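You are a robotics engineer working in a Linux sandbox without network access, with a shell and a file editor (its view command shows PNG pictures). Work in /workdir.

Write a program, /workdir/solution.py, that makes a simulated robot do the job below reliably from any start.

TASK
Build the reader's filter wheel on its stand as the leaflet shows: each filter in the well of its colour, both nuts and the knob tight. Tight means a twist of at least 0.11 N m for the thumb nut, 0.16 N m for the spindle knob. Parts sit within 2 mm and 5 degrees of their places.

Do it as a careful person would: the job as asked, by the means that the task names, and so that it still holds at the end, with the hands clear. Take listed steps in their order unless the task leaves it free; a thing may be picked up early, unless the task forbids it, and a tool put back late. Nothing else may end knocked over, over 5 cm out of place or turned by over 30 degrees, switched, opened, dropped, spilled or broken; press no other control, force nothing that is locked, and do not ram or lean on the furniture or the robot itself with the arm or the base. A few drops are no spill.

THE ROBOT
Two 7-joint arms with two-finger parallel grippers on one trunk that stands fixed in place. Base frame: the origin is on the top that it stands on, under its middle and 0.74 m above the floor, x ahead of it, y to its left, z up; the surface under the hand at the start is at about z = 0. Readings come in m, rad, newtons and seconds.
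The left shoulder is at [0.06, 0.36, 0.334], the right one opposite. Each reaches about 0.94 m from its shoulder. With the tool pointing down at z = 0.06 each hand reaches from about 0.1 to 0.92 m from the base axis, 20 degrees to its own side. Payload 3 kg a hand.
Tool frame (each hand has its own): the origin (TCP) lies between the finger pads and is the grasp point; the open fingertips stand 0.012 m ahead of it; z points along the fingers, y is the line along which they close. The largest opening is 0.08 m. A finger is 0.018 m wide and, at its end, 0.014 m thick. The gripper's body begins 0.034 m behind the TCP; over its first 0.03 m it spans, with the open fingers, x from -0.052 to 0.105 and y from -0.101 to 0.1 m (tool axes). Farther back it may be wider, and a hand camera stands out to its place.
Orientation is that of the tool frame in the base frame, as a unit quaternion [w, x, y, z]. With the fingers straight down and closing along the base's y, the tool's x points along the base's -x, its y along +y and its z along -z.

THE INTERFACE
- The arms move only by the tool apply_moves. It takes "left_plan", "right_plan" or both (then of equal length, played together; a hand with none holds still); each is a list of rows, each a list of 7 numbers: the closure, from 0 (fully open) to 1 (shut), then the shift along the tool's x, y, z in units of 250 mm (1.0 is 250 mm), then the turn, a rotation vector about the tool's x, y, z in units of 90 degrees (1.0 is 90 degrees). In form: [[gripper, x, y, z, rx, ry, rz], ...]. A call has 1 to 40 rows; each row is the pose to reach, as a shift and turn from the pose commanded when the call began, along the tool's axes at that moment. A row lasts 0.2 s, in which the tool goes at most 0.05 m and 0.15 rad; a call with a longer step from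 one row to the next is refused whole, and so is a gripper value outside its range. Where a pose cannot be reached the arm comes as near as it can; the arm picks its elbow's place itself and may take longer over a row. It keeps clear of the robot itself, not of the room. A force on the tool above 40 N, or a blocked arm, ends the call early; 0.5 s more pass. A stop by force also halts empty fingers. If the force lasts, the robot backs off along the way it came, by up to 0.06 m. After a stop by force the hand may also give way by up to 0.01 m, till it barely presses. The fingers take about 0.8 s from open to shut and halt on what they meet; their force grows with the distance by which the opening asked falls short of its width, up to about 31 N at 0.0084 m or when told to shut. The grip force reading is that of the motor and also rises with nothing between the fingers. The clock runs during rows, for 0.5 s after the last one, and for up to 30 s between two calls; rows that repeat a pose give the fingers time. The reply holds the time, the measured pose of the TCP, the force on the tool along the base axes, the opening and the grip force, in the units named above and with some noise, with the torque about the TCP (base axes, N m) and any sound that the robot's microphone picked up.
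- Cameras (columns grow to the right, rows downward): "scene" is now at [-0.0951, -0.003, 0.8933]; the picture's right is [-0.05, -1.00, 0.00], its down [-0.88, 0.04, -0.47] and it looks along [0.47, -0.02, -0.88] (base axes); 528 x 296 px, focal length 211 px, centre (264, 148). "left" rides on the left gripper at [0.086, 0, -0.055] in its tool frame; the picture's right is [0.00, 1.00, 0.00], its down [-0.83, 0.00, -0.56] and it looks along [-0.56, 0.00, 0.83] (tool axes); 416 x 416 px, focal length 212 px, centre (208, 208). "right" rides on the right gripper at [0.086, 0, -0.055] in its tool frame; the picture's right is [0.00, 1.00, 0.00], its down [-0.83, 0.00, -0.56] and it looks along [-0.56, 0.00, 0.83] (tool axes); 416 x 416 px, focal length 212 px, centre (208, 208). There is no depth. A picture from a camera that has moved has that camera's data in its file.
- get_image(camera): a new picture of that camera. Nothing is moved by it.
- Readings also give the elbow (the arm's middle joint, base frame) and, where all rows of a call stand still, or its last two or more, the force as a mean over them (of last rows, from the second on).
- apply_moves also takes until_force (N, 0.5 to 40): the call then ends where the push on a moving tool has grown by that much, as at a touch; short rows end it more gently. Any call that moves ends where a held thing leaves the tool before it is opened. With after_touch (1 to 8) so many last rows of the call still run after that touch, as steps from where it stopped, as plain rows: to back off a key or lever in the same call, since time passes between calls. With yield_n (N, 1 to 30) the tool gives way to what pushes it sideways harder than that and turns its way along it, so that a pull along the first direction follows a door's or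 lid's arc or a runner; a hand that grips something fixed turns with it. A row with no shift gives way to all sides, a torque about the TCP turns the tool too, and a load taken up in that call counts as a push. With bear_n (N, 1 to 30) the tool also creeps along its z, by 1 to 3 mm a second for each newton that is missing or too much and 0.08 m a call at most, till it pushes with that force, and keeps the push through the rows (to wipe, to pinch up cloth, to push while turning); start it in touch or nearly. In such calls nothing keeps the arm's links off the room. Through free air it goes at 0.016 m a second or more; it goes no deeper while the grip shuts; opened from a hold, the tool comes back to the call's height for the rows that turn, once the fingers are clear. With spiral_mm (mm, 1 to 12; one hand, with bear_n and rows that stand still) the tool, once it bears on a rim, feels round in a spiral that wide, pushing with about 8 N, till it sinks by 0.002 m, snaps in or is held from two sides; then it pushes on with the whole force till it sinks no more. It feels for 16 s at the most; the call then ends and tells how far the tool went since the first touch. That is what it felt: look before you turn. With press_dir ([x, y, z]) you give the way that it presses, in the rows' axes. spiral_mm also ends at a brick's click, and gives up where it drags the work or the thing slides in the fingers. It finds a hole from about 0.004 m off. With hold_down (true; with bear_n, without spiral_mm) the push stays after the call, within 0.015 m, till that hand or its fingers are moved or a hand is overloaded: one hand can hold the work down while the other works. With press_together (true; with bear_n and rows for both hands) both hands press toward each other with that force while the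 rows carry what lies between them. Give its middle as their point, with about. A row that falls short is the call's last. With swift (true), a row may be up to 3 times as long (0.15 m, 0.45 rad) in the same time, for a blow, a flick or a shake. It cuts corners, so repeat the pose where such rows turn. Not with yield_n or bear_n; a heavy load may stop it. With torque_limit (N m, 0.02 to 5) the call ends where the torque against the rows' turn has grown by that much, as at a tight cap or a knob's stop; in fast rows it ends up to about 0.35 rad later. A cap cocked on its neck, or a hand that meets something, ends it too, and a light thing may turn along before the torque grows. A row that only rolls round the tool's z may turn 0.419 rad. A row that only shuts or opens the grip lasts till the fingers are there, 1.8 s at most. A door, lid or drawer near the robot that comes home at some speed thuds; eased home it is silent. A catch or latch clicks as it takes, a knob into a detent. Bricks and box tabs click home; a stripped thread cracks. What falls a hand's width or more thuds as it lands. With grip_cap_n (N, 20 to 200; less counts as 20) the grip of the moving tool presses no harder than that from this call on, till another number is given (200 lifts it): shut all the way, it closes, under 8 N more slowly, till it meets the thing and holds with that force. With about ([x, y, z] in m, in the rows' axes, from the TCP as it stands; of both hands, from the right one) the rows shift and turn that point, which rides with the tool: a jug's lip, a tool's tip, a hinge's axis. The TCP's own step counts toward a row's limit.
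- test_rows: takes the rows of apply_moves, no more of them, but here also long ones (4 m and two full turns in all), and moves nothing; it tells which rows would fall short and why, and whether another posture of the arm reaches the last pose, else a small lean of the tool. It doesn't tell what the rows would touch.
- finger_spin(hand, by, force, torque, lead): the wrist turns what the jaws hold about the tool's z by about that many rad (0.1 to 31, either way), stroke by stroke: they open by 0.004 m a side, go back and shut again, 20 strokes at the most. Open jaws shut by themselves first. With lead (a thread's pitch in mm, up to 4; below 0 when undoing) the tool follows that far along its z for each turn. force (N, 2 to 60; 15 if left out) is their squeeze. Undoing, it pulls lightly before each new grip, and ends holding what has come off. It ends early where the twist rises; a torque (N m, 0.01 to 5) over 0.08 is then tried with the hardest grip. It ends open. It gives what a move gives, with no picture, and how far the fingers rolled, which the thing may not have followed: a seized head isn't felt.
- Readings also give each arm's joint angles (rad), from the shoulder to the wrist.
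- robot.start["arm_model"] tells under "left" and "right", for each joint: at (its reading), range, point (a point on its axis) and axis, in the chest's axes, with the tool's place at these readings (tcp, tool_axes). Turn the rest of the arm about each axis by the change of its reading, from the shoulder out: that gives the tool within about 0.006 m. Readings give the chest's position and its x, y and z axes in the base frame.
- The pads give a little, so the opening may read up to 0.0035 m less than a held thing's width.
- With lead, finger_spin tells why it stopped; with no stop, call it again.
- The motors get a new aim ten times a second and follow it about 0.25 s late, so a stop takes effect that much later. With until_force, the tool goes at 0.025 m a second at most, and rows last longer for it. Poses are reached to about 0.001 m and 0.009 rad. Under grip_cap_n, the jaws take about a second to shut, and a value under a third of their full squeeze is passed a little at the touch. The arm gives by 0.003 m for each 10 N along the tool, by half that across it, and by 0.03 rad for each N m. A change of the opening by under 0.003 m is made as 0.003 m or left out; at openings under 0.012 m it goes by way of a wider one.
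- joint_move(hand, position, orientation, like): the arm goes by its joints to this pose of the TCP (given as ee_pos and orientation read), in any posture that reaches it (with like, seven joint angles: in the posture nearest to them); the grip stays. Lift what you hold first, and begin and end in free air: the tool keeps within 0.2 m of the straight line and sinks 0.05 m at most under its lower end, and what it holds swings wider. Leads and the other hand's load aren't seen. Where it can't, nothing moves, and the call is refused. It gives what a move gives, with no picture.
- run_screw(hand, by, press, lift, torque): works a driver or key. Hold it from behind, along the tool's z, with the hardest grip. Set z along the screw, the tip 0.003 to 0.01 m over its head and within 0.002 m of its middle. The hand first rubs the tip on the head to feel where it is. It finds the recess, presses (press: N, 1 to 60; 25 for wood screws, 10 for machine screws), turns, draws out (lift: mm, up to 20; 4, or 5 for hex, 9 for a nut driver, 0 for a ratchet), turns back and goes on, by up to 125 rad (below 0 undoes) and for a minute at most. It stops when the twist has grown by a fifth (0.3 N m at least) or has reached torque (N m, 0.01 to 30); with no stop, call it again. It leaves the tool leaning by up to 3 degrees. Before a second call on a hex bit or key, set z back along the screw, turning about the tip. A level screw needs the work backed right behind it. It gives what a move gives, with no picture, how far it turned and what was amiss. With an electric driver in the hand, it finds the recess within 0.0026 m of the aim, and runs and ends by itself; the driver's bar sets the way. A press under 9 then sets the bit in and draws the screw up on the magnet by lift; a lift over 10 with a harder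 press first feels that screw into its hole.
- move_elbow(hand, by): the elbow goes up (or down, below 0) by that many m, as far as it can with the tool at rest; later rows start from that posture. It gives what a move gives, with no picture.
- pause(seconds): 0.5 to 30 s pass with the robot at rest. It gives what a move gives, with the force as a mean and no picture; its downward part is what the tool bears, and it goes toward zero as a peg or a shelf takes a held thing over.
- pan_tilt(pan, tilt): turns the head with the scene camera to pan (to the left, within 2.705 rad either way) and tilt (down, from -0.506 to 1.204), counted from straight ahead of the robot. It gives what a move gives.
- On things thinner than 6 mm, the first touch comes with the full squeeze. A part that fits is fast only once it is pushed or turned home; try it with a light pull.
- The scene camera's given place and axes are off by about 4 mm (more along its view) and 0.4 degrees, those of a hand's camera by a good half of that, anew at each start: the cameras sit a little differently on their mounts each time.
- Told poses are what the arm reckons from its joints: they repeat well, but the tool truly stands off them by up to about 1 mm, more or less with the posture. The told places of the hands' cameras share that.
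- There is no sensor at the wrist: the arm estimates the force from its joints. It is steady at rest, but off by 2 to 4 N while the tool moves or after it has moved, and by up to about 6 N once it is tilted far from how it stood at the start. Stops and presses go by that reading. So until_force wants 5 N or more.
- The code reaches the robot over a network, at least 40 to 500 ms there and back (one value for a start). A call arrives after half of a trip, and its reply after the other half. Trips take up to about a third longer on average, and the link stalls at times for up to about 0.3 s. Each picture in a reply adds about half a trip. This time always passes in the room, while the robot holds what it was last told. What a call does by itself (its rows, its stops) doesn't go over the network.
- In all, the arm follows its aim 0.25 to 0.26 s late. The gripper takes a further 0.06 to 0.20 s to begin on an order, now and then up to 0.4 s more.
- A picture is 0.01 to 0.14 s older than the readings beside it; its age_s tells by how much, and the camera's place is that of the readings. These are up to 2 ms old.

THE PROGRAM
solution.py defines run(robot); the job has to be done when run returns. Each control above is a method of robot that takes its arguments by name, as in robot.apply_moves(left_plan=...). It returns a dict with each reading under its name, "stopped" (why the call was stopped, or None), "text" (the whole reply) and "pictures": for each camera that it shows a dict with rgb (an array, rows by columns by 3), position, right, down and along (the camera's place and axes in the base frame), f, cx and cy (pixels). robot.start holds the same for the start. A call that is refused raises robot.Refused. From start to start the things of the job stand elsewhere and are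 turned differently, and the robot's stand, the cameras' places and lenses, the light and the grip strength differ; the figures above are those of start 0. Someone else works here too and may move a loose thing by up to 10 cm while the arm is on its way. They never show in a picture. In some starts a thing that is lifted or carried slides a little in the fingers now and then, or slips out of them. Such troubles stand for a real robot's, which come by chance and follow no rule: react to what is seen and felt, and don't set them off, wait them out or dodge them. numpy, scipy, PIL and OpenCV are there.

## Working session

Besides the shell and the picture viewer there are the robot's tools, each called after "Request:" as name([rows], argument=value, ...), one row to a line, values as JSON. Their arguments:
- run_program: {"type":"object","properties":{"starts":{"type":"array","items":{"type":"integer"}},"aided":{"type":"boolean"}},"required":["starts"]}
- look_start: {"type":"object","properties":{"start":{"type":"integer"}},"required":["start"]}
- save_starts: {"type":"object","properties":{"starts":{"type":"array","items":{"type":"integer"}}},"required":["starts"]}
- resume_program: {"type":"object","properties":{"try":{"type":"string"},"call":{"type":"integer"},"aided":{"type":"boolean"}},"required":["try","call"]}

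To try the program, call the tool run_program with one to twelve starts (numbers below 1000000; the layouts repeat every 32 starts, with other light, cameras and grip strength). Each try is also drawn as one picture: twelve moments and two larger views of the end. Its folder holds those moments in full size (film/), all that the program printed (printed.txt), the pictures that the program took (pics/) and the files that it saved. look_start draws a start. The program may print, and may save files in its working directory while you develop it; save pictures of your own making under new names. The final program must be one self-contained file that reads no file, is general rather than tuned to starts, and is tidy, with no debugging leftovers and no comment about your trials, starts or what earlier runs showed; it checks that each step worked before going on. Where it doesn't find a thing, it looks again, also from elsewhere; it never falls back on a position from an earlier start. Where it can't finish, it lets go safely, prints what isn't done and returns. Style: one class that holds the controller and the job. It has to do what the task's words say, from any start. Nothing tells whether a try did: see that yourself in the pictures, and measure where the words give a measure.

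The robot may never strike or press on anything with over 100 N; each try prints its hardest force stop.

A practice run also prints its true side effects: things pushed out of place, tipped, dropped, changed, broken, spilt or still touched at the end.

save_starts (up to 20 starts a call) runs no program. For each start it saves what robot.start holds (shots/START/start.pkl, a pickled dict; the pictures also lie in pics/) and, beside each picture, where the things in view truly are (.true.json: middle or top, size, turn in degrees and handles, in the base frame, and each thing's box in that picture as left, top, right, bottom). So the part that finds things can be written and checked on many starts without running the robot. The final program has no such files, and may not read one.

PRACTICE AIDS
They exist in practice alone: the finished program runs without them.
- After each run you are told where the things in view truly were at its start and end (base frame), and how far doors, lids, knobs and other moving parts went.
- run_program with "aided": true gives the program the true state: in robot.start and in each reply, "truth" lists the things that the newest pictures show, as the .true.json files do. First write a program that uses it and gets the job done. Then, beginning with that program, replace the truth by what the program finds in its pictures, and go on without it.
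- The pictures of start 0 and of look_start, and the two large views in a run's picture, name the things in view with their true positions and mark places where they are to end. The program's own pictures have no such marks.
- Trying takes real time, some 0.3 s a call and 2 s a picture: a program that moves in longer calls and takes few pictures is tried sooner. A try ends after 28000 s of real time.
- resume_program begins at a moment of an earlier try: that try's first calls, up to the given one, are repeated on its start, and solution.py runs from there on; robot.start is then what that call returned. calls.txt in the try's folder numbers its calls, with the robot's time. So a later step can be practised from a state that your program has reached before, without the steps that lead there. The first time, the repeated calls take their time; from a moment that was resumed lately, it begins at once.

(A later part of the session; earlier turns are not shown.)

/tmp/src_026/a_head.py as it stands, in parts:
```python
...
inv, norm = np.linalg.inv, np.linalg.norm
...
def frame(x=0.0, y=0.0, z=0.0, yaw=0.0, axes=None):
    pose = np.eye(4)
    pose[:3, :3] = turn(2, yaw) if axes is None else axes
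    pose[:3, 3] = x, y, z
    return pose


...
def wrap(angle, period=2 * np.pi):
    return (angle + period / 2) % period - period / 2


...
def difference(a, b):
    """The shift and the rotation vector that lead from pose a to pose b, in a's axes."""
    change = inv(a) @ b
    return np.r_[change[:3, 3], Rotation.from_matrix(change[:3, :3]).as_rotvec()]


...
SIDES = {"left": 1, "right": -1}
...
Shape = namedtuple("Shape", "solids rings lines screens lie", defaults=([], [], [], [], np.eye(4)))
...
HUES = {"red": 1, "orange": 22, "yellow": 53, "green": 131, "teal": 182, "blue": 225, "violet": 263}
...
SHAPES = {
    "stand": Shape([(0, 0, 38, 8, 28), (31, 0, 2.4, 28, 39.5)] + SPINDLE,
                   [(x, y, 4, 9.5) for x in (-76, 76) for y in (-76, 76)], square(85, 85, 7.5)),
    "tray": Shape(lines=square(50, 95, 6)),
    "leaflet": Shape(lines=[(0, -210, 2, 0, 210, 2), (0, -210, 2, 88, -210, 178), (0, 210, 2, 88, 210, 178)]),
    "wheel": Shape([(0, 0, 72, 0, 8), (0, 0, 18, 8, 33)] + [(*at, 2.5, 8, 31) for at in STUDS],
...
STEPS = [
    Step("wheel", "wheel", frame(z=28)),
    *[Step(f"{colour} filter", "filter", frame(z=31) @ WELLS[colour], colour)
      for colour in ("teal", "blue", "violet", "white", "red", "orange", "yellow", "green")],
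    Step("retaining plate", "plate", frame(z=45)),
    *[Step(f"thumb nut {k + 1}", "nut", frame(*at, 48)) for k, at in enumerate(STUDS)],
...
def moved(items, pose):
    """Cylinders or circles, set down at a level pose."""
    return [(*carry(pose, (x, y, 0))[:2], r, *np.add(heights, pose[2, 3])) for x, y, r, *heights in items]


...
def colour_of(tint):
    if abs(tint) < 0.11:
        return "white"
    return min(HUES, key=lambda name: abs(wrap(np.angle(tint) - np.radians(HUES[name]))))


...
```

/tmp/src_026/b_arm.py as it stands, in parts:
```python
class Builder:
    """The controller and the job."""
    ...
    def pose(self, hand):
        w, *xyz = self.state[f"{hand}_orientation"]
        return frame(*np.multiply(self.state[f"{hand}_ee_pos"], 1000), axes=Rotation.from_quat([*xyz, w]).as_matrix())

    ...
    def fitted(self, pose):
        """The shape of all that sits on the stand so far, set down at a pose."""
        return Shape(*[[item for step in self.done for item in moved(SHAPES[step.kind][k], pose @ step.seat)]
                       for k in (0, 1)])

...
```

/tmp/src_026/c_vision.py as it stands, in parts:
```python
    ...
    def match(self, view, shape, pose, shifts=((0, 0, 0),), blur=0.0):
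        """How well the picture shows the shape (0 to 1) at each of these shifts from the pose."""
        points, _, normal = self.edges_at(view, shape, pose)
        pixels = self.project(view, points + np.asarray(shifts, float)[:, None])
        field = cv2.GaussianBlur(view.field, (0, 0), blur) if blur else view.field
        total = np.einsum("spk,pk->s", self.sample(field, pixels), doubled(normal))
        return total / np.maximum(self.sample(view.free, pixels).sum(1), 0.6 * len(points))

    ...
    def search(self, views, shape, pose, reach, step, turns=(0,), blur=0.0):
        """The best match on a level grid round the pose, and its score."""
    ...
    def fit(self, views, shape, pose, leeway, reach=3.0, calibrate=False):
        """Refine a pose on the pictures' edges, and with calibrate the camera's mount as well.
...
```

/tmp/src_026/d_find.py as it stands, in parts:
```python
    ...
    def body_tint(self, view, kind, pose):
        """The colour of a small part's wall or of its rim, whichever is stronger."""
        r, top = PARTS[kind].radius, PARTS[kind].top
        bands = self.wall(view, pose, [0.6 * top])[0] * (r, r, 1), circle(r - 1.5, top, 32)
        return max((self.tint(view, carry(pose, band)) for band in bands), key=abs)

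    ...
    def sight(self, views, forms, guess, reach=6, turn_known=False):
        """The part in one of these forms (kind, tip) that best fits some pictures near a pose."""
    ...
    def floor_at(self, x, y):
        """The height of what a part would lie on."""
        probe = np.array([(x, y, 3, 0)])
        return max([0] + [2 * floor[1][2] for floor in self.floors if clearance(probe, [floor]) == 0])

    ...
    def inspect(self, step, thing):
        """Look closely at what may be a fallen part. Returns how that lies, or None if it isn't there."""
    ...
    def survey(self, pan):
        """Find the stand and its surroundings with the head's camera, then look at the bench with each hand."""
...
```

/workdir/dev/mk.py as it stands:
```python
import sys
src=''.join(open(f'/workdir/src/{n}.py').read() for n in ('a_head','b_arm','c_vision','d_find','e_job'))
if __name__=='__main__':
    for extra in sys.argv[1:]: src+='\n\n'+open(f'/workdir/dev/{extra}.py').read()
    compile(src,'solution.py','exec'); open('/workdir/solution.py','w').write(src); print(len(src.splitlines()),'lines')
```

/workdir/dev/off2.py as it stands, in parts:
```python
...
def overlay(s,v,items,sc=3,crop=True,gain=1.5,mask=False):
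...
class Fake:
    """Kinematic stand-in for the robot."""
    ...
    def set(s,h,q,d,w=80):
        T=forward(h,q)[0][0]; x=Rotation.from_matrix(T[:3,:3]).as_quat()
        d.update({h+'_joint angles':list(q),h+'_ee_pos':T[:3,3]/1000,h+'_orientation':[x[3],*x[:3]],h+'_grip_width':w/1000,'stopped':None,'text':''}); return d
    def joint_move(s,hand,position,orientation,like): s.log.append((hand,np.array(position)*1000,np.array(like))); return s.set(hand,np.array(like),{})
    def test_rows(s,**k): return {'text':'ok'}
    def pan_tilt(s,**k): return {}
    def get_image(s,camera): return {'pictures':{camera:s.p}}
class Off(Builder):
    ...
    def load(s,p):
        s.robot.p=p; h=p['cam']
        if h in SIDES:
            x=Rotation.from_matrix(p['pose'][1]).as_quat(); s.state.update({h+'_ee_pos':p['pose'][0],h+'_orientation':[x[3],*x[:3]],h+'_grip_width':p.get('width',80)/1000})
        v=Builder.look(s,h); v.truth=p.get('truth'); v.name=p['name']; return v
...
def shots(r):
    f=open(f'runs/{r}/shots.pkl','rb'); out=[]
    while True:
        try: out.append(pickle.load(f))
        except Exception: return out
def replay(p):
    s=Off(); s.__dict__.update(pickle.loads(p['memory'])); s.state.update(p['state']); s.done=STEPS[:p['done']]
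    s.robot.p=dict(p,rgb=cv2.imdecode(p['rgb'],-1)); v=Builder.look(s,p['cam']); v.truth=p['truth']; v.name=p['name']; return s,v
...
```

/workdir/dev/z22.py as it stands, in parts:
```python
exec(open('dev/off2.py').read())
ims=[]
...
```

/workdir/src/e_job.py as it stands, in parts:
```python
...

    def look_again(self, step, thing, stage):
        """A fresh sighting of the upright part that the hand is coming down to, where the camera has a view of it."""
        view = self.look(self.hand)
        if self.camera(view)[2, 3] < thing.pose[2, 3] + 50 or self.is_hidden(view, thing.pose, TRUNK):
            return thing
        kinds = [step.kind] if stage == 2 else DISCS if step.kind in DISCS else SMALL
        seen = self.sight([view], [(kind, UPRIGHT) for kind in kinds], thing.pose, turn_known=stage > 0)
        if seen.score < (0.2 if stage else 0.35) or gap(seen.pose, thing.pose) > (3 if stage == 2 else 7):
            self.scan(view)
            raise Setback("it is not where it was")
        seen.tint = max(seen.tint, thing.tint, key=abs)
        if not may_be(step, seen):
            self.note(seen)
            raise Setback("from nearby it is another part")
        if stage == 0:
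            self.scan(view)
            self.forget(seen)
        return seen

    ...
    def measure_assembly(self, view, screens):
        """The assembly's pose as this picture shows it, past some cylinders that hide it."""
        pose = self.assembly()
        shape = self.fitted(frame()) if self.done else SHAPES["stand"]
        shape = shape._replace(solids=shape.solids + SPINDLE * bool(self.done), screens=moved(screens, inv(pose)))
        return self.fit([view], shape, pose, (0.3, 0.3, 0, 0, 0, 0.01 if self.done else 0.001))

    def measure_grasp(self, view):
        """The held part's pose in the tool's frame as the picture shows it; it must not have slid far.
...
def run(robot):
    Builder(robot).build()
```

```bash
cd /workdir; ls runs | sed 's/_start.*//' | sort | uniq -c | tr '\n' ' '; echo; grep -h -E "^\[.*\]     grasp" runs/02[0-6]_*/printed.txt | python3 -c "
import sys,re,numpy as np
R=[]
for l in sys.stdin:
    t=l.split('grasp')[1]; x=[float(v) for v in re.findall(r'-?\d+\.?\d*',t)]
    if len(x)==18: R.append(x)
R=np.array(R); print(len(R))
np.set_printoptions(precision=2,suppress=True,linewidth=200)
F=R[(R[:,3]>21)&(R[:,3]<27)]; print(len(F))
print('2dof shift mean',F[:,4:7].mean(0),'pct',np.percentile(F[:,4],[1,5,25,50,75,95,99]))
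print('5dof',np.percentile(F[:,11:17],[1,5,25,50,75,95,99],axis=0))
for r in F[abs(F[:,4]-np.median(F[:,4]))>0.6]: print(r)
"; grep -l -E "does not go in|sits too high" runs/0[12]*/printed.txt
```

```text
      1 002       1 003       1 004       1 005       1 006       1 007       1 008       1 009       1 010       1 011      12 012       1 013       1 014       4 015       4 016       4 017       2 018       4 019       4 020       1 021       4 022       4 023       4 024       4 025       8 026      12 027 
233
135
2dof shift mean [0.07 0.12 0.  ] pct [-1.3  -0.98 -0.39  0.06  0.5   1.17  1.56]
5dof [[-1.53 -1.43 -1.19 -2.15 -2.12 -0.08]
 [-0.66 -0.77 -0.83 -1.   -0.48 -0.03]
 [ 0.04 -0.21 -0.47 -0.4   0.53 -0.01]
 [ 0.5   0.08 -0.2   0.03  1.16  0.  ]
 [ 0.87  0.44  0.08  0.38  1.56  0.01]
 [ 1.36  0.91  0.65  1.04  2.25  0.02]
 [ 1.78  1.18  1.2   1.35  2.88  0.04]]
[-1.08  0.   19.8  23.3   0.72  0.71  0.01 -0.    0.    0.    0.69  1.24  0.65 -0.19  0.17  1.64 -0.01  0.72]
[-0.68  0.   19.4  23.7  -1.33  0.53  0.    0.    0.    0.    0.63 -0.79  0.14  0.96  1.01  4.58 -0.09  0.59]
[-0.35  0.   19.7  23.3   0.92  0.4   0.01 -0.    0.   -0.    0.4   1.84  0.4  -0.5  -0.14  2.24 -0.04  0.44]
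[ 0.17  0.   19.6  23.7   0.71 -0.6   0.01 -0.   -0.    0.    0.74  1.09 -0.56 -0.24 -0.9   0.62 -0.02  0.75]
[ 0.01  0.   19.9  23.3   1.04 -0.74 -0.01 -0.    0.    0.    0.42  0.5  -0.58  0.44 -0.66  2.39  0.02  0.4 ]
[-0.44  0.   19.6  23.8  -0.6   0.23  0.    0.   -0.   -0.    0.7   0.48  0.3  -0.72 -0.16  0.25 -0.    0.7 ]
[-0.35  0.   18.9  23.8  -0.7  -1.1  -0.01 -0.    0.    0.    0.67 -0.36 -1.07 -0.21 -0.58  0.7  -0.01  0.66]
[ 0.15  0.   19.   24.    1.3   1.14  0.01  0.    0.    0.    0.66  1.33  1.15  0.21  0.23  1.56 -0.03  0.73]
[ 0.62  0.   19.39 24.   -0.87 -1.03 -0.01 -0.    0.    0.    0.72  0.04 -0.8  -0.67 -1.53  0.06  0.    0.74]
[-0.65  0.   20.1  23.8  -0.71  0.1  -0.   -0.    0.   -0.    0.61  0.17  0.13 -0.54  0.5   1.56 -0.    0.61]
[ 0.52  0.   19.5  23.7  -0.77  0.07  0.    0.   -0.    0.    0.64 -0.06 -0.1  -0.45  0.84 -0.44 -0.    0.64]
[ 1.4   0.   20.1  23.2  -1.18 -0.32 -0.    0.    0.    0.    0.73  0.38 -0.41 -0.99  0.24  1.5   0.03  0.77]
[-0.38  0.   19.7  23.8  -0.99 -0.05  0.01 -0.   -0.    0.    0.66 -0.48  0.35 -0.58 -1.78 -2.33  0.03  0.67]
[-0.05  0.   18.9  23.8   0.85 -0.15  0.   -0.    0.   -0.    0.58  0.78 -0.01  0.05 -0.87  0.77 -0.01  0.59]
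[ 0.13  0.   19.9  23.1   0.87 -0.33  0.   -0.    0.   -0.    0.67  0.58 -0.28  0.36  0.77  2.4  -0.04  0.73]
[-0.05  0.   20.11 23.2  -0.97  0.5   0.    0.    0.   -0.    0.52 -0.9  -0.03  0.13 -2.26 -1.87  0.04  0.55]
[-0.81  0.   18.8  23.6   2.13 -0.14  0.    0.    0.    0.    0.51  0.83  0.55 -0.27 -0.59 -2.25  0.01  0.42]
[-0.02  0.   19.67 23.1   0.92 -1.33  0.   -0.    0.    0.    0.53  0.9  -1.36  0.14 -1.    1.84  0.    0.55]
[ 0.65  0.   19.1  23.6  -0.55  0.78 -0.01  0.    0.   -0.    0.42 -0.34  0.76 -0.12  0.15  0.64 -0.    0.42]
[-0.88  0.   19.2  23.5   1.37 -0.31 -0.   -0.   -0.    0.    0.51  0.59 -0.13  0.51 -0.85 -0.73  0.01  0.51]
[ 0.8   0.   19.5  23.4   0.74 -0.25  0.    0.    0.    0.    0.6   0.92 -0.24 -0.03 -0.22  1.24  0.01  0.63]
[ 0.1   0.   19.9  23.6  -0.65  0.58 -0.   -0.   -0.    0.    0.63 -0.69  0.82  1.11 -1.    3.05  0.01  0.69]
[ 0.06  0.   18.7  23.6  -0.75 -1.56 -0.01 -0.    0.    0.    0.54 -0.27 -1.65 -0.19  0.64  1.98  0.02  0.57]
[ 0.82  0.   19.4  23.5   1.01 -0.31 -0.   -0.    0.   -0.    0.56  1.48 -0.13 -0.19 -0.8   1.76 -0.01  0.58]
[ 0.17  0.   19.7  23.5  -1.4   0.37 -0.01 -0.   -0.    0.    0.49 -0.33  0.43 -0.77 -0.41  0.66  0.    0.48]
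[-0.41  0.   19.7  23.5  -0.92  0.49  0.    0.    0.   -0.    0.56  0.04  0.45 -0.64  0.61  1.14 -0.01  0.61]
[-0.63  0.   18.6  23.6   1.16  0.58  0.01  0.    0.   -0.    0.59  0.32  0.16  0.7   0.75  0.83  0.    0.63]
[ 0.75  0.   19.   23.5   0.77  0.35 -0.    0.    0.   -0.    0.57  0.55  0.26  0.19  0.83  1.06 -0.01  0.56]
[ 0.95  0.   19.89 23.2  -1.12  0.44  0.02  0.    0.   -0.    0.59 -1.65  0.74  1.31 -0.27  2.54  0.02  0.65]
[ 1.07  0.   19.4  23.2   0.86  1.16 -0.01  0.    0.   -0.    0.68  0.41  0.95  0.52  0.68  0.99 -0.02  0.69]
[ 0.55  0.   19.6  23.8  -0.58 -0.06  0.   -0.    0.   -0.    0.65 -0.64  0.05  0.08 -0.57  0.31  0.    0.65]
[ 0.95  0.   19.3  23.5   0.8  -0.07 -0.    0.    0.    0.    0.74  0.84 -0.14  0.03  0.45  0.93  0.01  0.77]
[ 0.09  0.   19.3  22.9   1.53  0.13 -0.01  0.    0.   -0.    0.72  1.22 -0.24  0.58  1.2   1.36 -0.01  0.72]
[-0.2   0.   18.9  23.8  -0.7  -0.21  0.    0.    0.   -0.    0.69  1.13 -0.47 -1.    0.85  1.83 -0.01  0.72]
[-0.16  0.   19.8  23.5   1.21  0.19 -0.    0.    0.   -0.    0.62  1.12  0.19  0.08  0.07  0.31 -0.    0.62]
[-0.54  0.   19.   23.8   1.25 -1.58 -0.01 -0.    0.    0.    0.62  1.33 -1.47  0.01 -0.74  0.72  0.    0.65]
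[-0.93  0.   18.9  23.8   1.05 -0.42 -0.    0.   -0.   -0.    0.62  1.44 -0.54 -0.3   0.41  1.75  0.02  0.64]
[ 0.65  0.   19.4  23.4  -0.8   0.77  0.    0.    0.   -0.    0.58 -0.02  0.73 -0.51 -0.14  1.22  0.    0.62]
[ 0.37  0.   19.5  23.8  -0.6  -0.88  0.   -0.    0.    0.    0.65  0.95 -0.75 -0.82 -0.08  1.8   0.01  0.68]
[-0.28  0.   20.6  23.4  -0.66  0.92  0.01  0.   -0.   -0.    0.42 -1.96  0.3   0.85  2.83  1.   -0.11  0.5 ]
[-0.12  0.   19.3  23.8  -1.24  0.42  0.    0.   -0.   -0.    0.63  0.04  0.45 -0.97 -0.01  0.26  0.01  0.63]
[ 0.83  0.   19.8  23.7  -1.25  0.46  0.    0.    0.    0.    0.66 -0.26  0.3  -0.63  0.5   1.18 -0.03  0.68]
[ 0.15  0.   19.5  23.5   0.91  0.45 -0.    0.    0.    0.    0.68 -0.11  0.11  0.93  0.36  0.74 -0.    0.67]
[ 0.21  0.   19.1  23.8  -0.58  0.18 -0.    0.    0.   -0.    0.66  0.53  0.17 -0.7   0.1   1.1   0.    0.66]
[-0.13  0.   19.3  23.6   0.78  0.44 -0.    0.    0.   -0.    0.7   1.12  0.32 -0.1   0.16  1.43 -0.    0.74]
[-0.39  0.   18.9  23.4   0.92  0.21 -0.    0.    0.    0.    0.56  1.03  0.    0.03  0.35  1.53  0.01  0.64]
[ 0.13  0.   19.7  23.3   1.58 -0.49  0.01  0.    0.    0.    0.61  2.31 -0.41 -1.29  0.21 -1.21 -0.    0.52]
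runs/016_start0/printed.txt
runs/016_start13/printed.txt
runs/016_start3/printed.txt
runs/016_start7/printed.txt
runs/017_start4/printed.txt
runs/023_start38/printed.txt
runs/027_start22/printed.txt
runs/027_start25/printed.txt
runs/027_start27/printed.txt
runs/027_start29/printed.txt
```

Request:
save_starts(starts=[20,21,22,23,24,25,26,27,28,29,30,31])

```text
shots/20: start.pkl, pics/000_scene.true.json, pics/000_right.true.json, pics/000_left.true.json
shots/21: start.pkl, pics/000_scene.true.json, pics/000_right.true.json, pics/000_left.true.json
shots/22: start.pkl, pics/000_scene.true.json, pics/000_right.true.json, pics/000_left.true.json
shots/23: start.pkl, pics/000_scene.true.json, pics/000_right.true.json, pics/000_left.true.json
shots/24: start.pkl, pics/000_scene.true.json, pics/000_right.true.json, pics/000_left.true.json
shots/25: start.pkl, pics/000_scene.true.json, pics/000_right.true.json, pics/000_left.true.json
shots/26: start.pkl, pics/000_scene.true.json, pics/000_right.true.json, pics/000_left.true.json
shots/27: start.pkl, pics/000_scene.true.json, pics/000_right.true.json, pics/000_left.true.json
shots/28: start.pkl, pics/000_scene.true.json, pics/000_right.true.json, pics/000_left.true.json
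shots/29: start.pkl, pics/000_scene.true.json, pics/000_right.true.json, pics/000_left.true.json
shots/30: start.pkl, pics/000_scene.true.json, pics/000_right.true.json, pics/000_left.true.json
shots/31: start.pkl, pics/000_scene.true.json, pics/000_right.true.json, pics/000_left.true.json
```

```bash
cd /workdir; cat > dev/off3.py <<'E'
exec(open('dev/off2.py').read())
import json
class Rec(Builder):
    """Offline views of an unaided run's saved pictures."""
    def __init__(s,run):
        super().__init__(Fake()); s.run=run; st=pickle.load(open(f"shots/{run.split('start')[1]}/start.pkl",'rb')); s.rel={}
        keep=dict(s.state); s.state.update({k:v for k,v in st.items() if k!='pictures'})
        for h in SIDES:
            p=st['pictures'][h]; s.rel[h]=inv(s.pose(h))@frame(*np.array(p['position'])*1000,axes=np.stack([p['right'],p['down'],p['along']],1))
        s.state=keep
        s.files={int(f.split('/')[-1].split('_')[0]):f for f in glob.glob(f'runs/{run}/pics/*.png')}
    def view(s,n,width=80):
        f=s.files[n]; cam=f.split('_')[-1][:-4]; p=json.load(open(f[:-3]+'json')); p['rgb']=cv2.imread(f)[...,::-1]
        if cam in SIDES:
            T=frame(*np.array(p['position'])*1000,axes=Rotation.from_matrix(np.stack([p['right'],p['down'],p['along']],1)).as_matrix())@inv(s.rel[cam])
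            x=Rotation.from_matrix(T[:3,:3]).as_quat(); s.state.update({cam+'_ee_pos':T[:3,3]/1000,cam+'_orientation':[x[3],*x[:3]],cam+'_grip_width':width/1000}); s.hand=cam
        s.robot.p=p; v=Builder.look(s,cam); v.n=n; return v
    def replay_survey(s):
        s.queue=sorted(n for n in s.files if n>0)
        s.survey(0); return s
    def look(s,cam): return s.view(s.queue.pop(0))
    def look_from(s,hands,x,y,z,yaw):
        v=s.view(s.queue[0])
        if v.camera in hands and norm(v.tool[:3,3]-(x,y,z))<8: s.queue.pop(0); return v
        return None
E
cat > dev/a1.py <<'E'
exec(open('dev/off3.py').read())
for st,pairs in ((22,[(79,86),(99,106),(185,192),(223,229),(141,148)]),(25,[(80,89),(118,124),(138,144)]),(27,[(202,208),(180,186)]),(29,[(266,274),(293,300)])):
    s=Rec(f'027_start{st}').replay_survey(); pickle.dump({k:getattr(s,k) for k in ('mounts','balance','stands','room','floors','loose')},open(f'/tmp/mem{st}.pkl','wb'))
    print(st,[(S[:2,3]) for S in s.stands.values()])
    for a,b in pairs:
        va=s.view(a,39); g=frame(*va.tool[:2,3],0 if va.tool[2,3]<30 else 31); t=s.sight([va],[('filter',0)],g); grasp=inv(va.tool)@t.pose; grasp[1,3]=0
        vb=s.view(b,24); e=vb.tool@grasp; S=SHAPES['filter']; out=[]
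        for drop in range(-3,6):
            p,sc=s.search([vb],S,frame(z=-drop)@e,2,.5,blur=.7); p=s.fit([vb],S,p,(2,2,0,0,0,0),reach=2.5); out.append(f'{drop}:{s.match(vb,S,p)[0]:.2f}/{(grasp[:3,:3]@difference(e,p)[:3])[0]:.1f}')
        print(' ',a,b,grasp[:3,3],*out)
E
python3 dev/a1.py
```

```text
22 [array([330.15,  44.47]), array([330.07,  45.33])]
  79 86 [-0.08  0.   19.88] -3:0.35/3.0 -2:0.51/2.4 -1:0.54/1.8 0:0.54/0.7 1:0.52/-0.4 2:0.50/-1.7 3:0.51/-2.5 4:0.52/-3.4 5:0.24/-1.8
  99 106 [-2.86  0.   22.21] -3:0.54/2.4 -2:0.59/1.6 -1:0.58/0.7 0:0.58/-0.4 1:0.57/-1.7 2:0.55/-3.0 3:0.52/-2.9 4:0.51/-4.0 5:0.26/-3.1
  185 192 [ 0.02  0.   18.39] -3:0.19/2.5 -2:0.42/2.3 -1:0.58/2.5 0:0.60/1.4 1:0.60/0.2 2:0.60/-1.2 3:0.55/-2.7 4:0.48/-2.3 5:0.45/-3.2
  223 229 [-0.52  0.   19.16] -3:0.59/2.8 -2:0.63/2.3 -1:0.64/1.5 0:0.66/0.3 1:0.66/-1.6 2:0.52/-2.2 3:0.43/-2.6 4:0.24/-2.5 5:0.19/-3.2
  141 148 [ 0.01  0.   19.8 ] -3:0.62/2.8 -2:0.64/2.2 -1:0.67/1.5 0:0.69/0.3 1:0.73/-1.2 2:0.72/-2.6 3:0.52/-1.7 4:0.42/-2.3 5:0.39/-3.0
25 [array([329.14, 145.23]), array([330.82, 144.67])]
  80 89 [-1.79  0.   19.7 ] -3:0.32/0.0 -2:0.33/-0.4 -1:0.38/1.9 0:0.66/3.3 1:0.68/2.5 2:0.76/1.8 3:0.77/0.4 4:0.77/-1.1 5:0.73/-2.4
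  118 124 [ 0.53  0.   19.53] -3:0.47/3.1 -2:0.55/2.2 -1:0.59/1.4 0:0.62/0.3 1:0.63/-1.1 2:0.58/-2.8 3:0.55/-2.6 4:0.54/-3.6 5:0.49/-4.6
  138 144 [ 0.66  0.   19.65] -3:0.56/3.0 -2:0.66/2.1 -1:0.65/1.5 0:0.69/0.3 1:0.69/-1.2 2:0.66/-2.7 3:0.62/-2.4 4:0.30/-1.9 5:0.27/-2.6
27 [array([329.6 , -54.38]), array([329.09, -55.14])]
  202 208 [ 0.93  0.   19.35] -3:-0.03/2.1 -2:0.05/2.2 -1:0.21/2.7 0:0.50/3.2 1:0.55/2.3 2:0.62/2.2 3:0.64/1.1 4:0.65/-0.2 5:0.68/-1.9
  180 186 [ 0.94  0.   19.6 ] -3:0.46/3.1 -2:0.55/2.8 -1:0.59/1.9 0:0.62/0.7 1:0.63/-0.6 2:0.62/-2.3 3:0.58/-2.1 4:0.60/-3.1 5:0.62/-4.2
29 [array([329.92,  -5.62]), array([330.36,  -4.03])]
  266 274 [-0.9   0.   20.03] -3:0.20/1.7 -2:0.43/2.6 -1:0.57/1.6 0:0.55/1.4 1:0.57/-0.1 2:0.58/-1.3 3:0.58/-2.3 4:0.60/-3.2 5:0.60/-4.2
  293 300 [-4.02  0.   23.25] -3:0.40/2.9 -2:0.48/2.1 -1:0.49/1.5 0:0.50/0.2 1:0.50/-1.1 2:0.46/-2.3 3:0.48/-2.6 4:0.47/-3.7 5:0.22/-2.8
```

```bash
cd /workdir; cat > dev/a2.py <<'E'
exec(open('dev/off3.py').read())
ims=[]
for st,n,k in ((22,92,1),(22,117,1),(29,286,8)):
    s=Rec(f'027_start{st}'); s.__dict__.update(pickle.load(open(f'/tmp/mem{st}.pkl','rb'))); s.done=STEPS[:k]; step=STEPS[k]
    view=s.view(n,29.5); shape=SHAPES['filter']
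    for play in (0,):
        s.wheel_play=play
        for it in range(2):
            assembly=s.measure_assembly(view,moved(shape.solids,s.assembly()@step.seat)); s.wheel_play=difference(s.stands[s.hand],assembly)[5]
        seat=assembly@step.seat; sh=shape._replace(screens=s.fitted(inv(step.seat)).solids)
        H=np.arange(-2,8,.5); sc=s.match(view,sh,seat,np.outer(H,(0,0,1))); print(st,n,difference(s.stands[s.hand],assembly),sc)
        p,x=s.search([view],sh,seat,3,.5); print('   lateral',difference(seat,p)[:2],x)
    for z in (0,2.5): ims.append(cv2.resize(overlay(s,view,[(sh,frame(z=z)@seat)],sc=8,gain=2.2),(400,400)))
cv2.imwrite('v/pp.png',np.vstack([np.hstack(ims[0::2]),np.hstack(ims[1::2])])[...,::-1])
E
python3 dev/a2.py; grep -h "    seat" runs/02[0-6]_*/printed.txt | awk '{print $(NF-1)}' | sort | uniq -c | sort -k2 -n | tr '\n' ';'
```

```text
22 92 [-0.27 -0.05  0.    0.   -0.   -0.01] [0.51 0.53 0.56 0.6  0.64 0.67 0.7  0.72 0.72 0.7  0.68 0.64 0.59 0.54 0.5  0.47 0.44 0.42 0.38 0.34]
   lateral [1.11 0.09] 0.7337186772038029
22 117 [ 0.18 -0.27 -0.    0.    0.    0.  ] [0.61 0.64 0.67 0.7  0.72 0.72 0.7  0.67 0.63 0.58 0.53 0.48 0.44 0.41 0.39 0.37 0.34 0.3  0.25 0.2 ]
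   lateral [0. 0.] 0.7207527274558404
29 286 [ 0.31  0.23 -0.    0.    0.   -0.02] [0.44 0.47 0.51 0.54 0.58 0.6  0.61 0.61 0.59 0.56 0.5  0.45 0.43 0.42 0.41 0.38 0.34 0.3  0.26 0.23]
   lateral [ 1.12 -0.05] 0.6311315225918495
      3 -2.];      5 -1.5];     18 -1.];     54 -0.5];     61 0.];     62 0.5];     26 1.];      3 1.5];
```

View /workdir/v/pp.png

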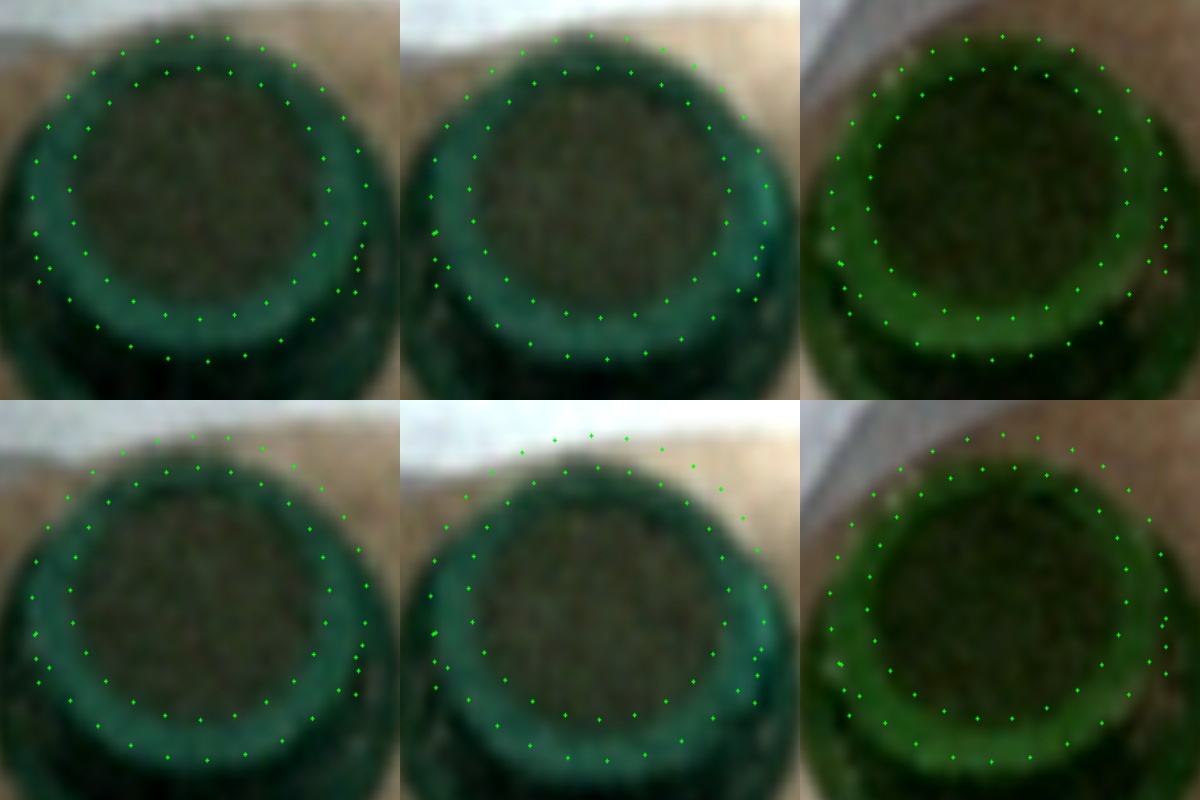

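```bash
cd /workdir; cat > dev/a3.py <<'E'
exec(open('dev/off2.py').read())
import os,collections
R=collections.defaultdict(list)
for r in sorted(os.listdir('runs')):
    if not ('019'<=r[:3]<='026') or not os.path.exists(f'runs/{r}/shots.pkl'): continue
    for p in shots(r):
        if 'filter' not in p['tag'] or p['name'] not in('mount','look_again'): continue
        try: s,v=replay(p)
        except Exception as e: continue
        col=p['tag'].split()[0]
        if p['name']=='mount':
            try: g=s.measure_grasp(v)
            except Setback: print('slid',r,p['n']); continue
            t=s.body_tint(v,'filter',v.tool@g); R['held',col].append((t,r,p['n']))
        elif v.tool[2,3]>100 and v.tool[2,2]<-.99:
            t=s.sight([v],[('filter',0)],frame(*v.tool[:2,3],s.floor_at(*v.tool[:2,3])))
            if t.score>.5: R['top',col].append((t.tint,r,p['n']))
pickle.dump(dict(R),open('/tmp/tints.pkl','wb'))
for k in sorted(R):
    T=np.array([x[0] for x in R[k]]); h=HUES.get(k[1],0); a=np.degrees(wrap(np.angle(T)-np.radians(h)))+h
    print(k,len(T),'sat',np.percentile(abs(T),[0,10,50,90,100]),'hue',np.percentile(a,[0,10,50,90,100]).round(),[x[1:] for x in R[k] if colour_of(x[0])!=k[1]])
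E
time python3 dev/a3.py
```

```text
('held', 'blue') 20 sat [0.19 0.22 0.34 0.36 0.37] hue [221. 223. 226. 230. 232.] []
('held', 'green') 18 sat [0.12 0.15 0.26 0.32 0.36] hue [ 71. 104. 118. 132. 132.] [('023_start11', 217)]
('held', 'orange') 18 sat [0.33 0.34 0.39 0.41 0.43] hue [15. 17. 21. 24. 25.] []
('held', 'red') 21 sat [0.23 0.34 0.44 0.5  0.53] hue [-1.  0.  2.  5. 15.] [('023_start38', 216)]
('held', 'teal') 23 sat [0.13 0.17 0.25 0.3  0.31] hue [160. 164. 170. 180. 184.] []
('held', 'violet') 22 sat [0.1  0.13 0.22 0.24 0.25] hue [262. 266. 276. 291. 316.] [('025_start9', 211)]
('held', 'white') 18 sat [0.04 0.05 0.06 0.07 0.08] hue [42. 43. 49. 53. 67.] []
('held', 'yellow') 21 sat [0.28 0.31 0.34 0.37 0.38] hue [41. 43. 47. 51. 53.] []
('top', 'blue') 22 sat [0.22 0.24 0.29 0.32 0.34] hue [223. 223. 224. 226. 227.] []
('top', 'green') 16 sat [0.13 0.18 0.23 0.26 0.3 ] hue [117. 119. 127. 140. 142.] []
('top', 'orange') 18 sat [0.26 0.3  0.36 0.4  0.42] hue [18. 20. 22. 24. 24.] []
('top', 'red') 18 sat [0.26 0.28 0.39 0.44 0.45] hue [-2.  1.  3.  5.  6.] []
('top', 'teal') 21 sat [0.19 0.23 0.24 0.27 0.28] hue [168. 170. 173. 179. 183.] []
('top', 'violet') 22 sat [0.11 0.15 0.18 0.21 0.21] hue [255. 260. 272. 286. 297.] [('026_start18', 98)]
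('top', 'white') 19 sat [0.02 0.03 0.04 0.06 0.08] hue [ 36.  47.  55. 157. 172.] []
('top', 'yellow') 20 sat [0.24 0.25 0.29 0.32 0.33] hue [47. 49. 50. 52. 54.] []
real	0m22.078s
user	0m19.314s
sys	0m2.655s
```

```bash
cd /workdir; cat > dev/a4.py <<'E'
exec(open('dev/off3.py').read())
sets={24:(7,[(362,368,375,380),(390,395,400,405),(410,416,422,427),(432,438,444,450),(464,470,475,481),(495,500,507,512),(533,538,543,549),(580,585,590,596),(625,630,635,641),(688,694,699,705),(729,735,741,746)]),27:(6,[(308,314,321,326)])}
for st,(k,L) in sets.items():
    s=Rec(f'027_start{st}').replay_survey(); s.done=STEPS[:k]; step=STEPS[k]; seat=s.assembly()@step.seat; print(st,step.name,seat[:3,3])
    pickle.dump({k:getattr(s,k) for k in ('mounts','balance','stands','room','floors','loose')},open(f'/tmp/mem{st}.pkl','wb'))
    for ns in L:
        V=[s.view(n,60) for n in ns]; P=np.mean([v.tool[:3,3] for v in V],0)
        s.look_round=lambda *a:V
        t=s.inspect(step,SimpleNamespace(pose=frame(P[0],P[1],36),kind='filter',tip=0))
        W=Shape(rings=[(0,0,13,5)],screens=s.fitted(inv(step.seat)).solids[1:]); 
        print(ns,P,None if t is None else (t.tip,t.pose[:3,3],round(float(t.score),2),colour_of(t.tint),round(np.degrees(np.arccos(min(1,t.pose[2,2]))))),'ring',np.array([s.match(v,Shape(rings=[(0,0,16.7,5)]),seat)[0] for v in V]))
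E
python3 dev/a4.py; grep -h -A0 "   -> filter" runs/02[0-6]*/printed.txt | cut -c1-150
```

```text
24 yellow filter [300.92 -53.94  31.  ]
(362, 368, 375, 380) [306.1  -48.9   77.39] None ring [0.58 0.55 0.57 0.52]
(390, 395, 400, 405) [289.67 -69.6   77.13] None ring [0.71 0.37 0.56 0.54]
(410, 416, 422, 427) [321.86 -56.06  76.95] None ring [0.57 0.52 0.53 0.4 ]
(432, 438, 444, 450) [207.09 -28.22  77.09] None ring [0.65 0.48 0.5  0.  ]
(464, 470, 475, 481) [294.94 -54.39  77.32] None ring [0.61 0.58 0.51 0.46]
(495, 500, 507, 512) [306.54 -67.39  77.2 ] None ring [0.66 0.54 0.52 0.54]
(533, 538, 543, 549) [313.59 -41.29  77.18] None ring [0.53 0.53 0.55 0.66]
(580, 585, 590, 596) [304.68 -60.03  77.06] None ring [0.56 0.57 0.58 0.55]
(625, 630, 635, 641) [234.61  43.09  77.16] None ring [0.41 0.17 0.13 0.01]
(688, 694, 699, 705) [301.41 -49.07  76.74] None ring [0.45 0.55 0.63 0.62]
(729, 735, 741, 746) [298.06 -66.31  77.05] None ring [0.4  0.51 0.47 0.51]
27 orange filter [ 309.21 -103.19   30.99]
(308, 314, 321, 326) [308.91 -94.61  77.24] (0, array([ 307.55, -101.56,   36.  ]), 0.53, 'orange', 38) ring [0.89 0.71 0.92 0.79]
[306 516]    -> filter tip0 yellow [163.8 -29.9   0.2] yaw -0 score 0.76 TRUE [('filter', [164.0, -30.0, 7.0], 103.0, 0)]
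--
[365 630]    -> filter tip0 teal [ 326.9 -435.6    0.2] yaw 0 score 0.81 TRUE [('filter', [327.0, -436.0, 7.0], 135.0, 180)]
--
[395 673]    -> filter tip0 teal [ 389.6 -480.5    0.4] yaw 60 score 0.91 TRUE []
--
[244 457]    -> filter tip0 white [  5.3 -95.7  -0. ] yaw 0 score 0.80 TRUE [('filter', [5.0, -96.0, 7.0], -6.0, 180)]
--
[279 523]    -> filter tip2 white [ 179.3 -150.2    0.1] yaw 30 score 0.86 TRUE [('filter', [179.0, -151.0, 7.0], 24.0, 180)]
--
[311 590]    -> filter tip0 white [263.1 -58.5   0.8] yaw 0 score 0.79 TRUE [('filter', [263.0, -58.0, 7.0], 171.0, 0)]
--
[696 1228]    -> filter tip1 white [ 67.3 278.8  -0. ] yaw 162 score 0.55 TRUE []
--
[698 1235]    -> filter tip1 white [ 66.1 278.7  -0. ] yaw 161 score 0.56 TRUE []
--
[700 1241]    -> filter tip1 white [ 65.8 278.8  -0. ] yaw 161 score 0.55 TRUE []
--
[706 1270]    -> filter tip1 white [ 64.9 278.1  -0. ] yaw 161 score 0.58 TRUE []
--
[708 1278]    -> filter tip1 white [ 65.9 278.2  -0. ] yaw 161 score 0.57 TRUE []
--
[714 1306]    -> filter tip1 white [ 65.5 278.5  -0. ] yaw 161 score 0.56 TRUE []
--
[716 1315]    -> filter tip1 white [ 65.8 278.9  -0. ] yaw -19 score 0.55 TRUE []
--
[718 1324]    -> filter tip1 white [ 66.9 278.3  -0. ] yaw 161 score 0.56 TRUE []
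--
[1217 2136]    -> filter tip1 white [-36.2  52.9  -0. ] yaw -101 score 0.70 TRUE []
--
[1329 2313]    -> filter tip1 white [-36.2  53.3  -0. ] yaw -101 score 0.70 TRUE []
--
[1848 3150]    -> filter tip1 white [ 43.5 471.3  -0. ] yaw 52 score 0.60 TRUE []
--
[1989 3386]    -> filter tip1 white [ 66.6 278.3  -0. ] yaw 161 score 0.56 TRUE []
--
[1993 3399]    -> filter tip1 white [ 65.1 278.5  -0. ] yaw 161 score 0.56 TRUE []
--
[1995 3405]    -> filter tip1 white [ 64.9 278.2  -0. ] yaw 161 score 0.56 TRUE []
--
[1997 3413]    -> filter tip1 white [ 65.6 278.8  -0. ] yaw -19 score 0.56 TRUE []
--
[2483 4242]    -> filter tip1 white [  -7.  -517.5   -0. ] yaw 128 score 0.58 TRUE []
--
[570 941]    -> filter tip1 white [135.6 -92.5   0.4] yaw -119 score 0.61 TRUE [('filter', [135.0, -92.0, 13.0], -30.0, 90)]
--
[604 998]    -> filter tip1 white [178.2 -28.    0.6] yaw 62 score 0.61 TRUE [('filter', [178.0, -28.0, 13.0], 151.0, 90)]
--
[636 1058]    -> filter tip0 white [178.9  29.9   0.3] yaw -150 score 0.82 TRUE [('filter', [179.0, 29.0, 7.0], -72.0, 0)]
--
[762 1260]    -> filter tip0 yellow [ 337.6 -425.9    0.1] yaw 0 score 0.85 TRUE []
--
[797 1311]    -> filter tip0 yellow [ 390.  -449.6    0.2] yaw 0 score 0.88 TRUE []
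--
[849 1388]    -> filter tip0 teal [493.6 -42.    0.3] yaw -0 score 0.79 TRUE []
--
[268 465]    -> filter tip0 orange [217.6  95.7   0. ] yaw 0 score 0.87 TRUE [('filter', [217.0, 95.0, 7.0], 153.0, 0)]
--
[116 197]    -> filter tip2 blue [467.3  52.1   0. ] yaw 0 score 0.70 TRUE [('filter', [468.0, 52.0, 7.0], 112.0, 180)]
--
[194 327]    -> filter tip0 blue [307.7 128.7   0. ] yaw -0 score 0.74 TRUE [('filter', [308.0, 129.0, 7.0], -106.0, 0)]
--
[317 486]    -> filter tip0 white [260.6 -52.1  36.2] yaw 0 score 0.76 TRUE [('filter', [261.0, -52.0, 43.0], -112.0, 0)]
--
[406 606]    -> filter tip2 orange [ 289.2 -174.9    0. ] yaw -0 score 0.42 TRUE [('filter', [287.0, -175.0, 11.0], 23.0, 21)]
--
[438 654]    -> filter tip0 orange [ 211. -181.    0.] yaw -90 score 0.72 TRUE [('filter', [209.0, -181.0, 7.0], -66.0, 0)]
--
[129 220]    -> filter tip0 blue [333.7  88.6  36.4] yaw -0 score 0.59 TRUE [('filter', [334.0, 89.0, 43.0], 109.0, 0)]
--
[592 943]    -> filter tip0 white [ 22.2 225.3   0. ] yaw 0 score 0.92 TRUE [('filter', [22.0, 226.0, 7.0], 77.0, 0)]
--
[353 722]    -> filter tip1 blue [372.7  86.3  36.6] yaw 120 score 0.37 TRUE [('filter', [372.0, 87.0, 49.0], 35.0, 90)]
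--
[386 770]    -> filter tip0 blue [301.5 191.1   0. ] yaw 149 score 0.59 TRUE [('filter', [301.0, 192.0, 7.0], 70.0, 0)]
--
[462 876]    -> filter tip0 white [274.8  77.   36.3] yaw 0 score 0.59 TRUE [('filter', [275.0, 78.0, 43.0], 20.0, 0)]
--
[590 1022]    -> filter tip2 green [446.9  26.6   0. ] yaw 0 score 0.43 TRUE [('filter', [447.0, 26.0, 7.0], -30.0, 180)]
--
[624 1068]    -> filter tip2 green [451.1 -89.8   0. ] yaw 120 score 0.50 TRUE [('filter', [451.0, -90.0, 7.0], 90.0, 180)]
--
[661 1126]    -> filter tip1 green [ 418.2 -149.7    0. ] yaw -90 score 0.55 TRUE [('filter', [418.0, -149.0, 13.0], 180.0, 90)]
--
[693 1179]    -> filter tip0 green [ 419.9 -240.8    0. ] yaw 90 score 0.75 TRUE [('filter', [420.0, -240.0, 7.0], 84.0, 0)]
--
[130 231]    -> filter tip0 blue [315.3  64.5   0. ] yaw -0 score 0.63 TRUE [('filter', [315.0, 64.0, 7.0], 34.0, 0)]
--
[205 332]    -> filter tip0 white [228.    9.4   0. ] yaw -0 score 0.78 TRUE [('filter', [228.0, 9.0, 7.0], -120.0, 0)]
--
[294 451]    -> filter tip2 orange [ 242.6 -184.     0. ] yaw -0 score 0.61 TRUE [('filter', [242.0, -184.0, 7.0], -136.0, 180)]
--
[329 513]    -> filter tip1 orange [ 424.2 -239.6    0. ] yaw -90 score 0.72 TRUE [('filter', [424.0, -239.0, 13.0], -180.0, 90)]
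--
[361 570]    -> filter tip0 orange [ 419.4 -327.4    0. ] yaw 120 score 0.83 TRUE [('filter', [419.0, -328.0, 7.0], 44.0, 0)]
--
[238 388]    -> filter tip0 green [ 303.4 -580.4    0. ] yaw -0 slant 0 score 0.85 TRUE [('filter', [302.0, -581.0, 7.0], -78.0, 0)]
--
[145 223]    -> filter tip0 violet [ 490.5 -307.9    0. ] yaw -0 slant 0 score 0.82 TRUE [('filter', [490.0, -308.0, 7.0], 124.0, 0)]
```

```bash
cd /workdir; cat > dev/a5.py <<'E'
exec(open('dev/off3.py').read())
st=24; s=Rec(f'027_start{st}'); s.__dict__.update(pickle.load(open(f'/tmp/mem{st}.pkl','rb'))); s.done=STEPS[:7]
V=[s.view(n,60) for n in (362,368,375,380,390,395,400,405,410,416,422,427,464,470,475,481)]
A=[s.measure_assembly(v,[]) for v in V]
for z in (5,3.5,0,-1.5,-3):
    print(z,*[f"{r}:{np.mean([s.match(v,Shape(rings=[(0,0,r,z)]),a@STEPS[k].seat)[0] for v,a in zip(V,A) for k in (7,8)]):.2f}/{np.mean([s.match(v,Shape(rings=[(0,0,r,z)]),a@STEPS[k].seat)[0] for v,a in zip(V,A) for k in range(1,7)]):.2f}" for r in np.arange(8.5,15,.5)])
ims=[cv2.resize(overlay(s,v,[(Shape(rings=[(0,0,16.7,5)]),a@STEPS[7].seat)],sc=6),(400,400)) for v,a in list(zip(V,A))[:8]]
cv2.imwrite('v/pp.png',np.vstack([np.hstack(ims[:4]),np.hstack(ims[4:])])[...,::-1])
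E
python3 dev/a5.py
```

```text
5 8.5:0.18/0.08 9.0:0.18/0.09 9.5:0.21/0.10 10.0:0.26/0.13 10.5:0.34/0.16 11.0:0.45/0.18 11.5:0.56/0.21 12.0:0.65/0.24 12.5:0.67/0.27 13.0:0.67/0.29 13.5:0.70/0.30 14.0:0.72/0.28 14.5:0.68/0.25
3.5 8.5:0.25/0.12 9.0:0.26/0.14 9.5:0.29/0.16 10.0:0.33/0.18 10.5:0.42/0.20 11.0:0.50/0.23 11.5:0.56/0.25 12.0:0.63/0.27 12.5:0.66/0.27 13.0:0.67/0.26 13.5:0.66/0.26 14.0:0.66/0.26 14.5:0.69/0.27
0 8.5:0.45/0.14 9.0:0.55/0.14 9.5:0.61/0.14 10.0:0.60/0.14 10.5:0.56/0.14 11.0:0.53/0.15 11.5:0.54/0.16 12.0:0.53/0.17 12.5:0.54/0.16 13.0:0.56/0.15 13.5:0.54/0.15 14.0:0.48/0.14 14.5:0.44/0.13
-1.5 8.5:0.34/0.10 9.0:0.43/0.10 9.5:0.52/0.10 10.0:0.59/0.10 10.5:0.59/0.10 11.0:0.57/0.10 11.5:0.54/0.09 12.0:0.50/0.09 12.5:0.47/0.09 13.0:0.44/0.09 13.5:0.41/0.09 14.0:0.38/0.09 14.5:0.37/0.09
-3 8.5:0.25/0.07 9.0:0.29/0.08 9.5:0.35/0.07 10.0:0.41/0.06 10.5:0.47/0.06 11.0:0.51/0.06 11.5:0.48/0.06 12.0:0.45/0.06 12.5:0.41/0.06 13.0:0.37/0.06 13.5:0.34/0.06 14.0:0.31/0.06 14.5:0.29/0.06
```

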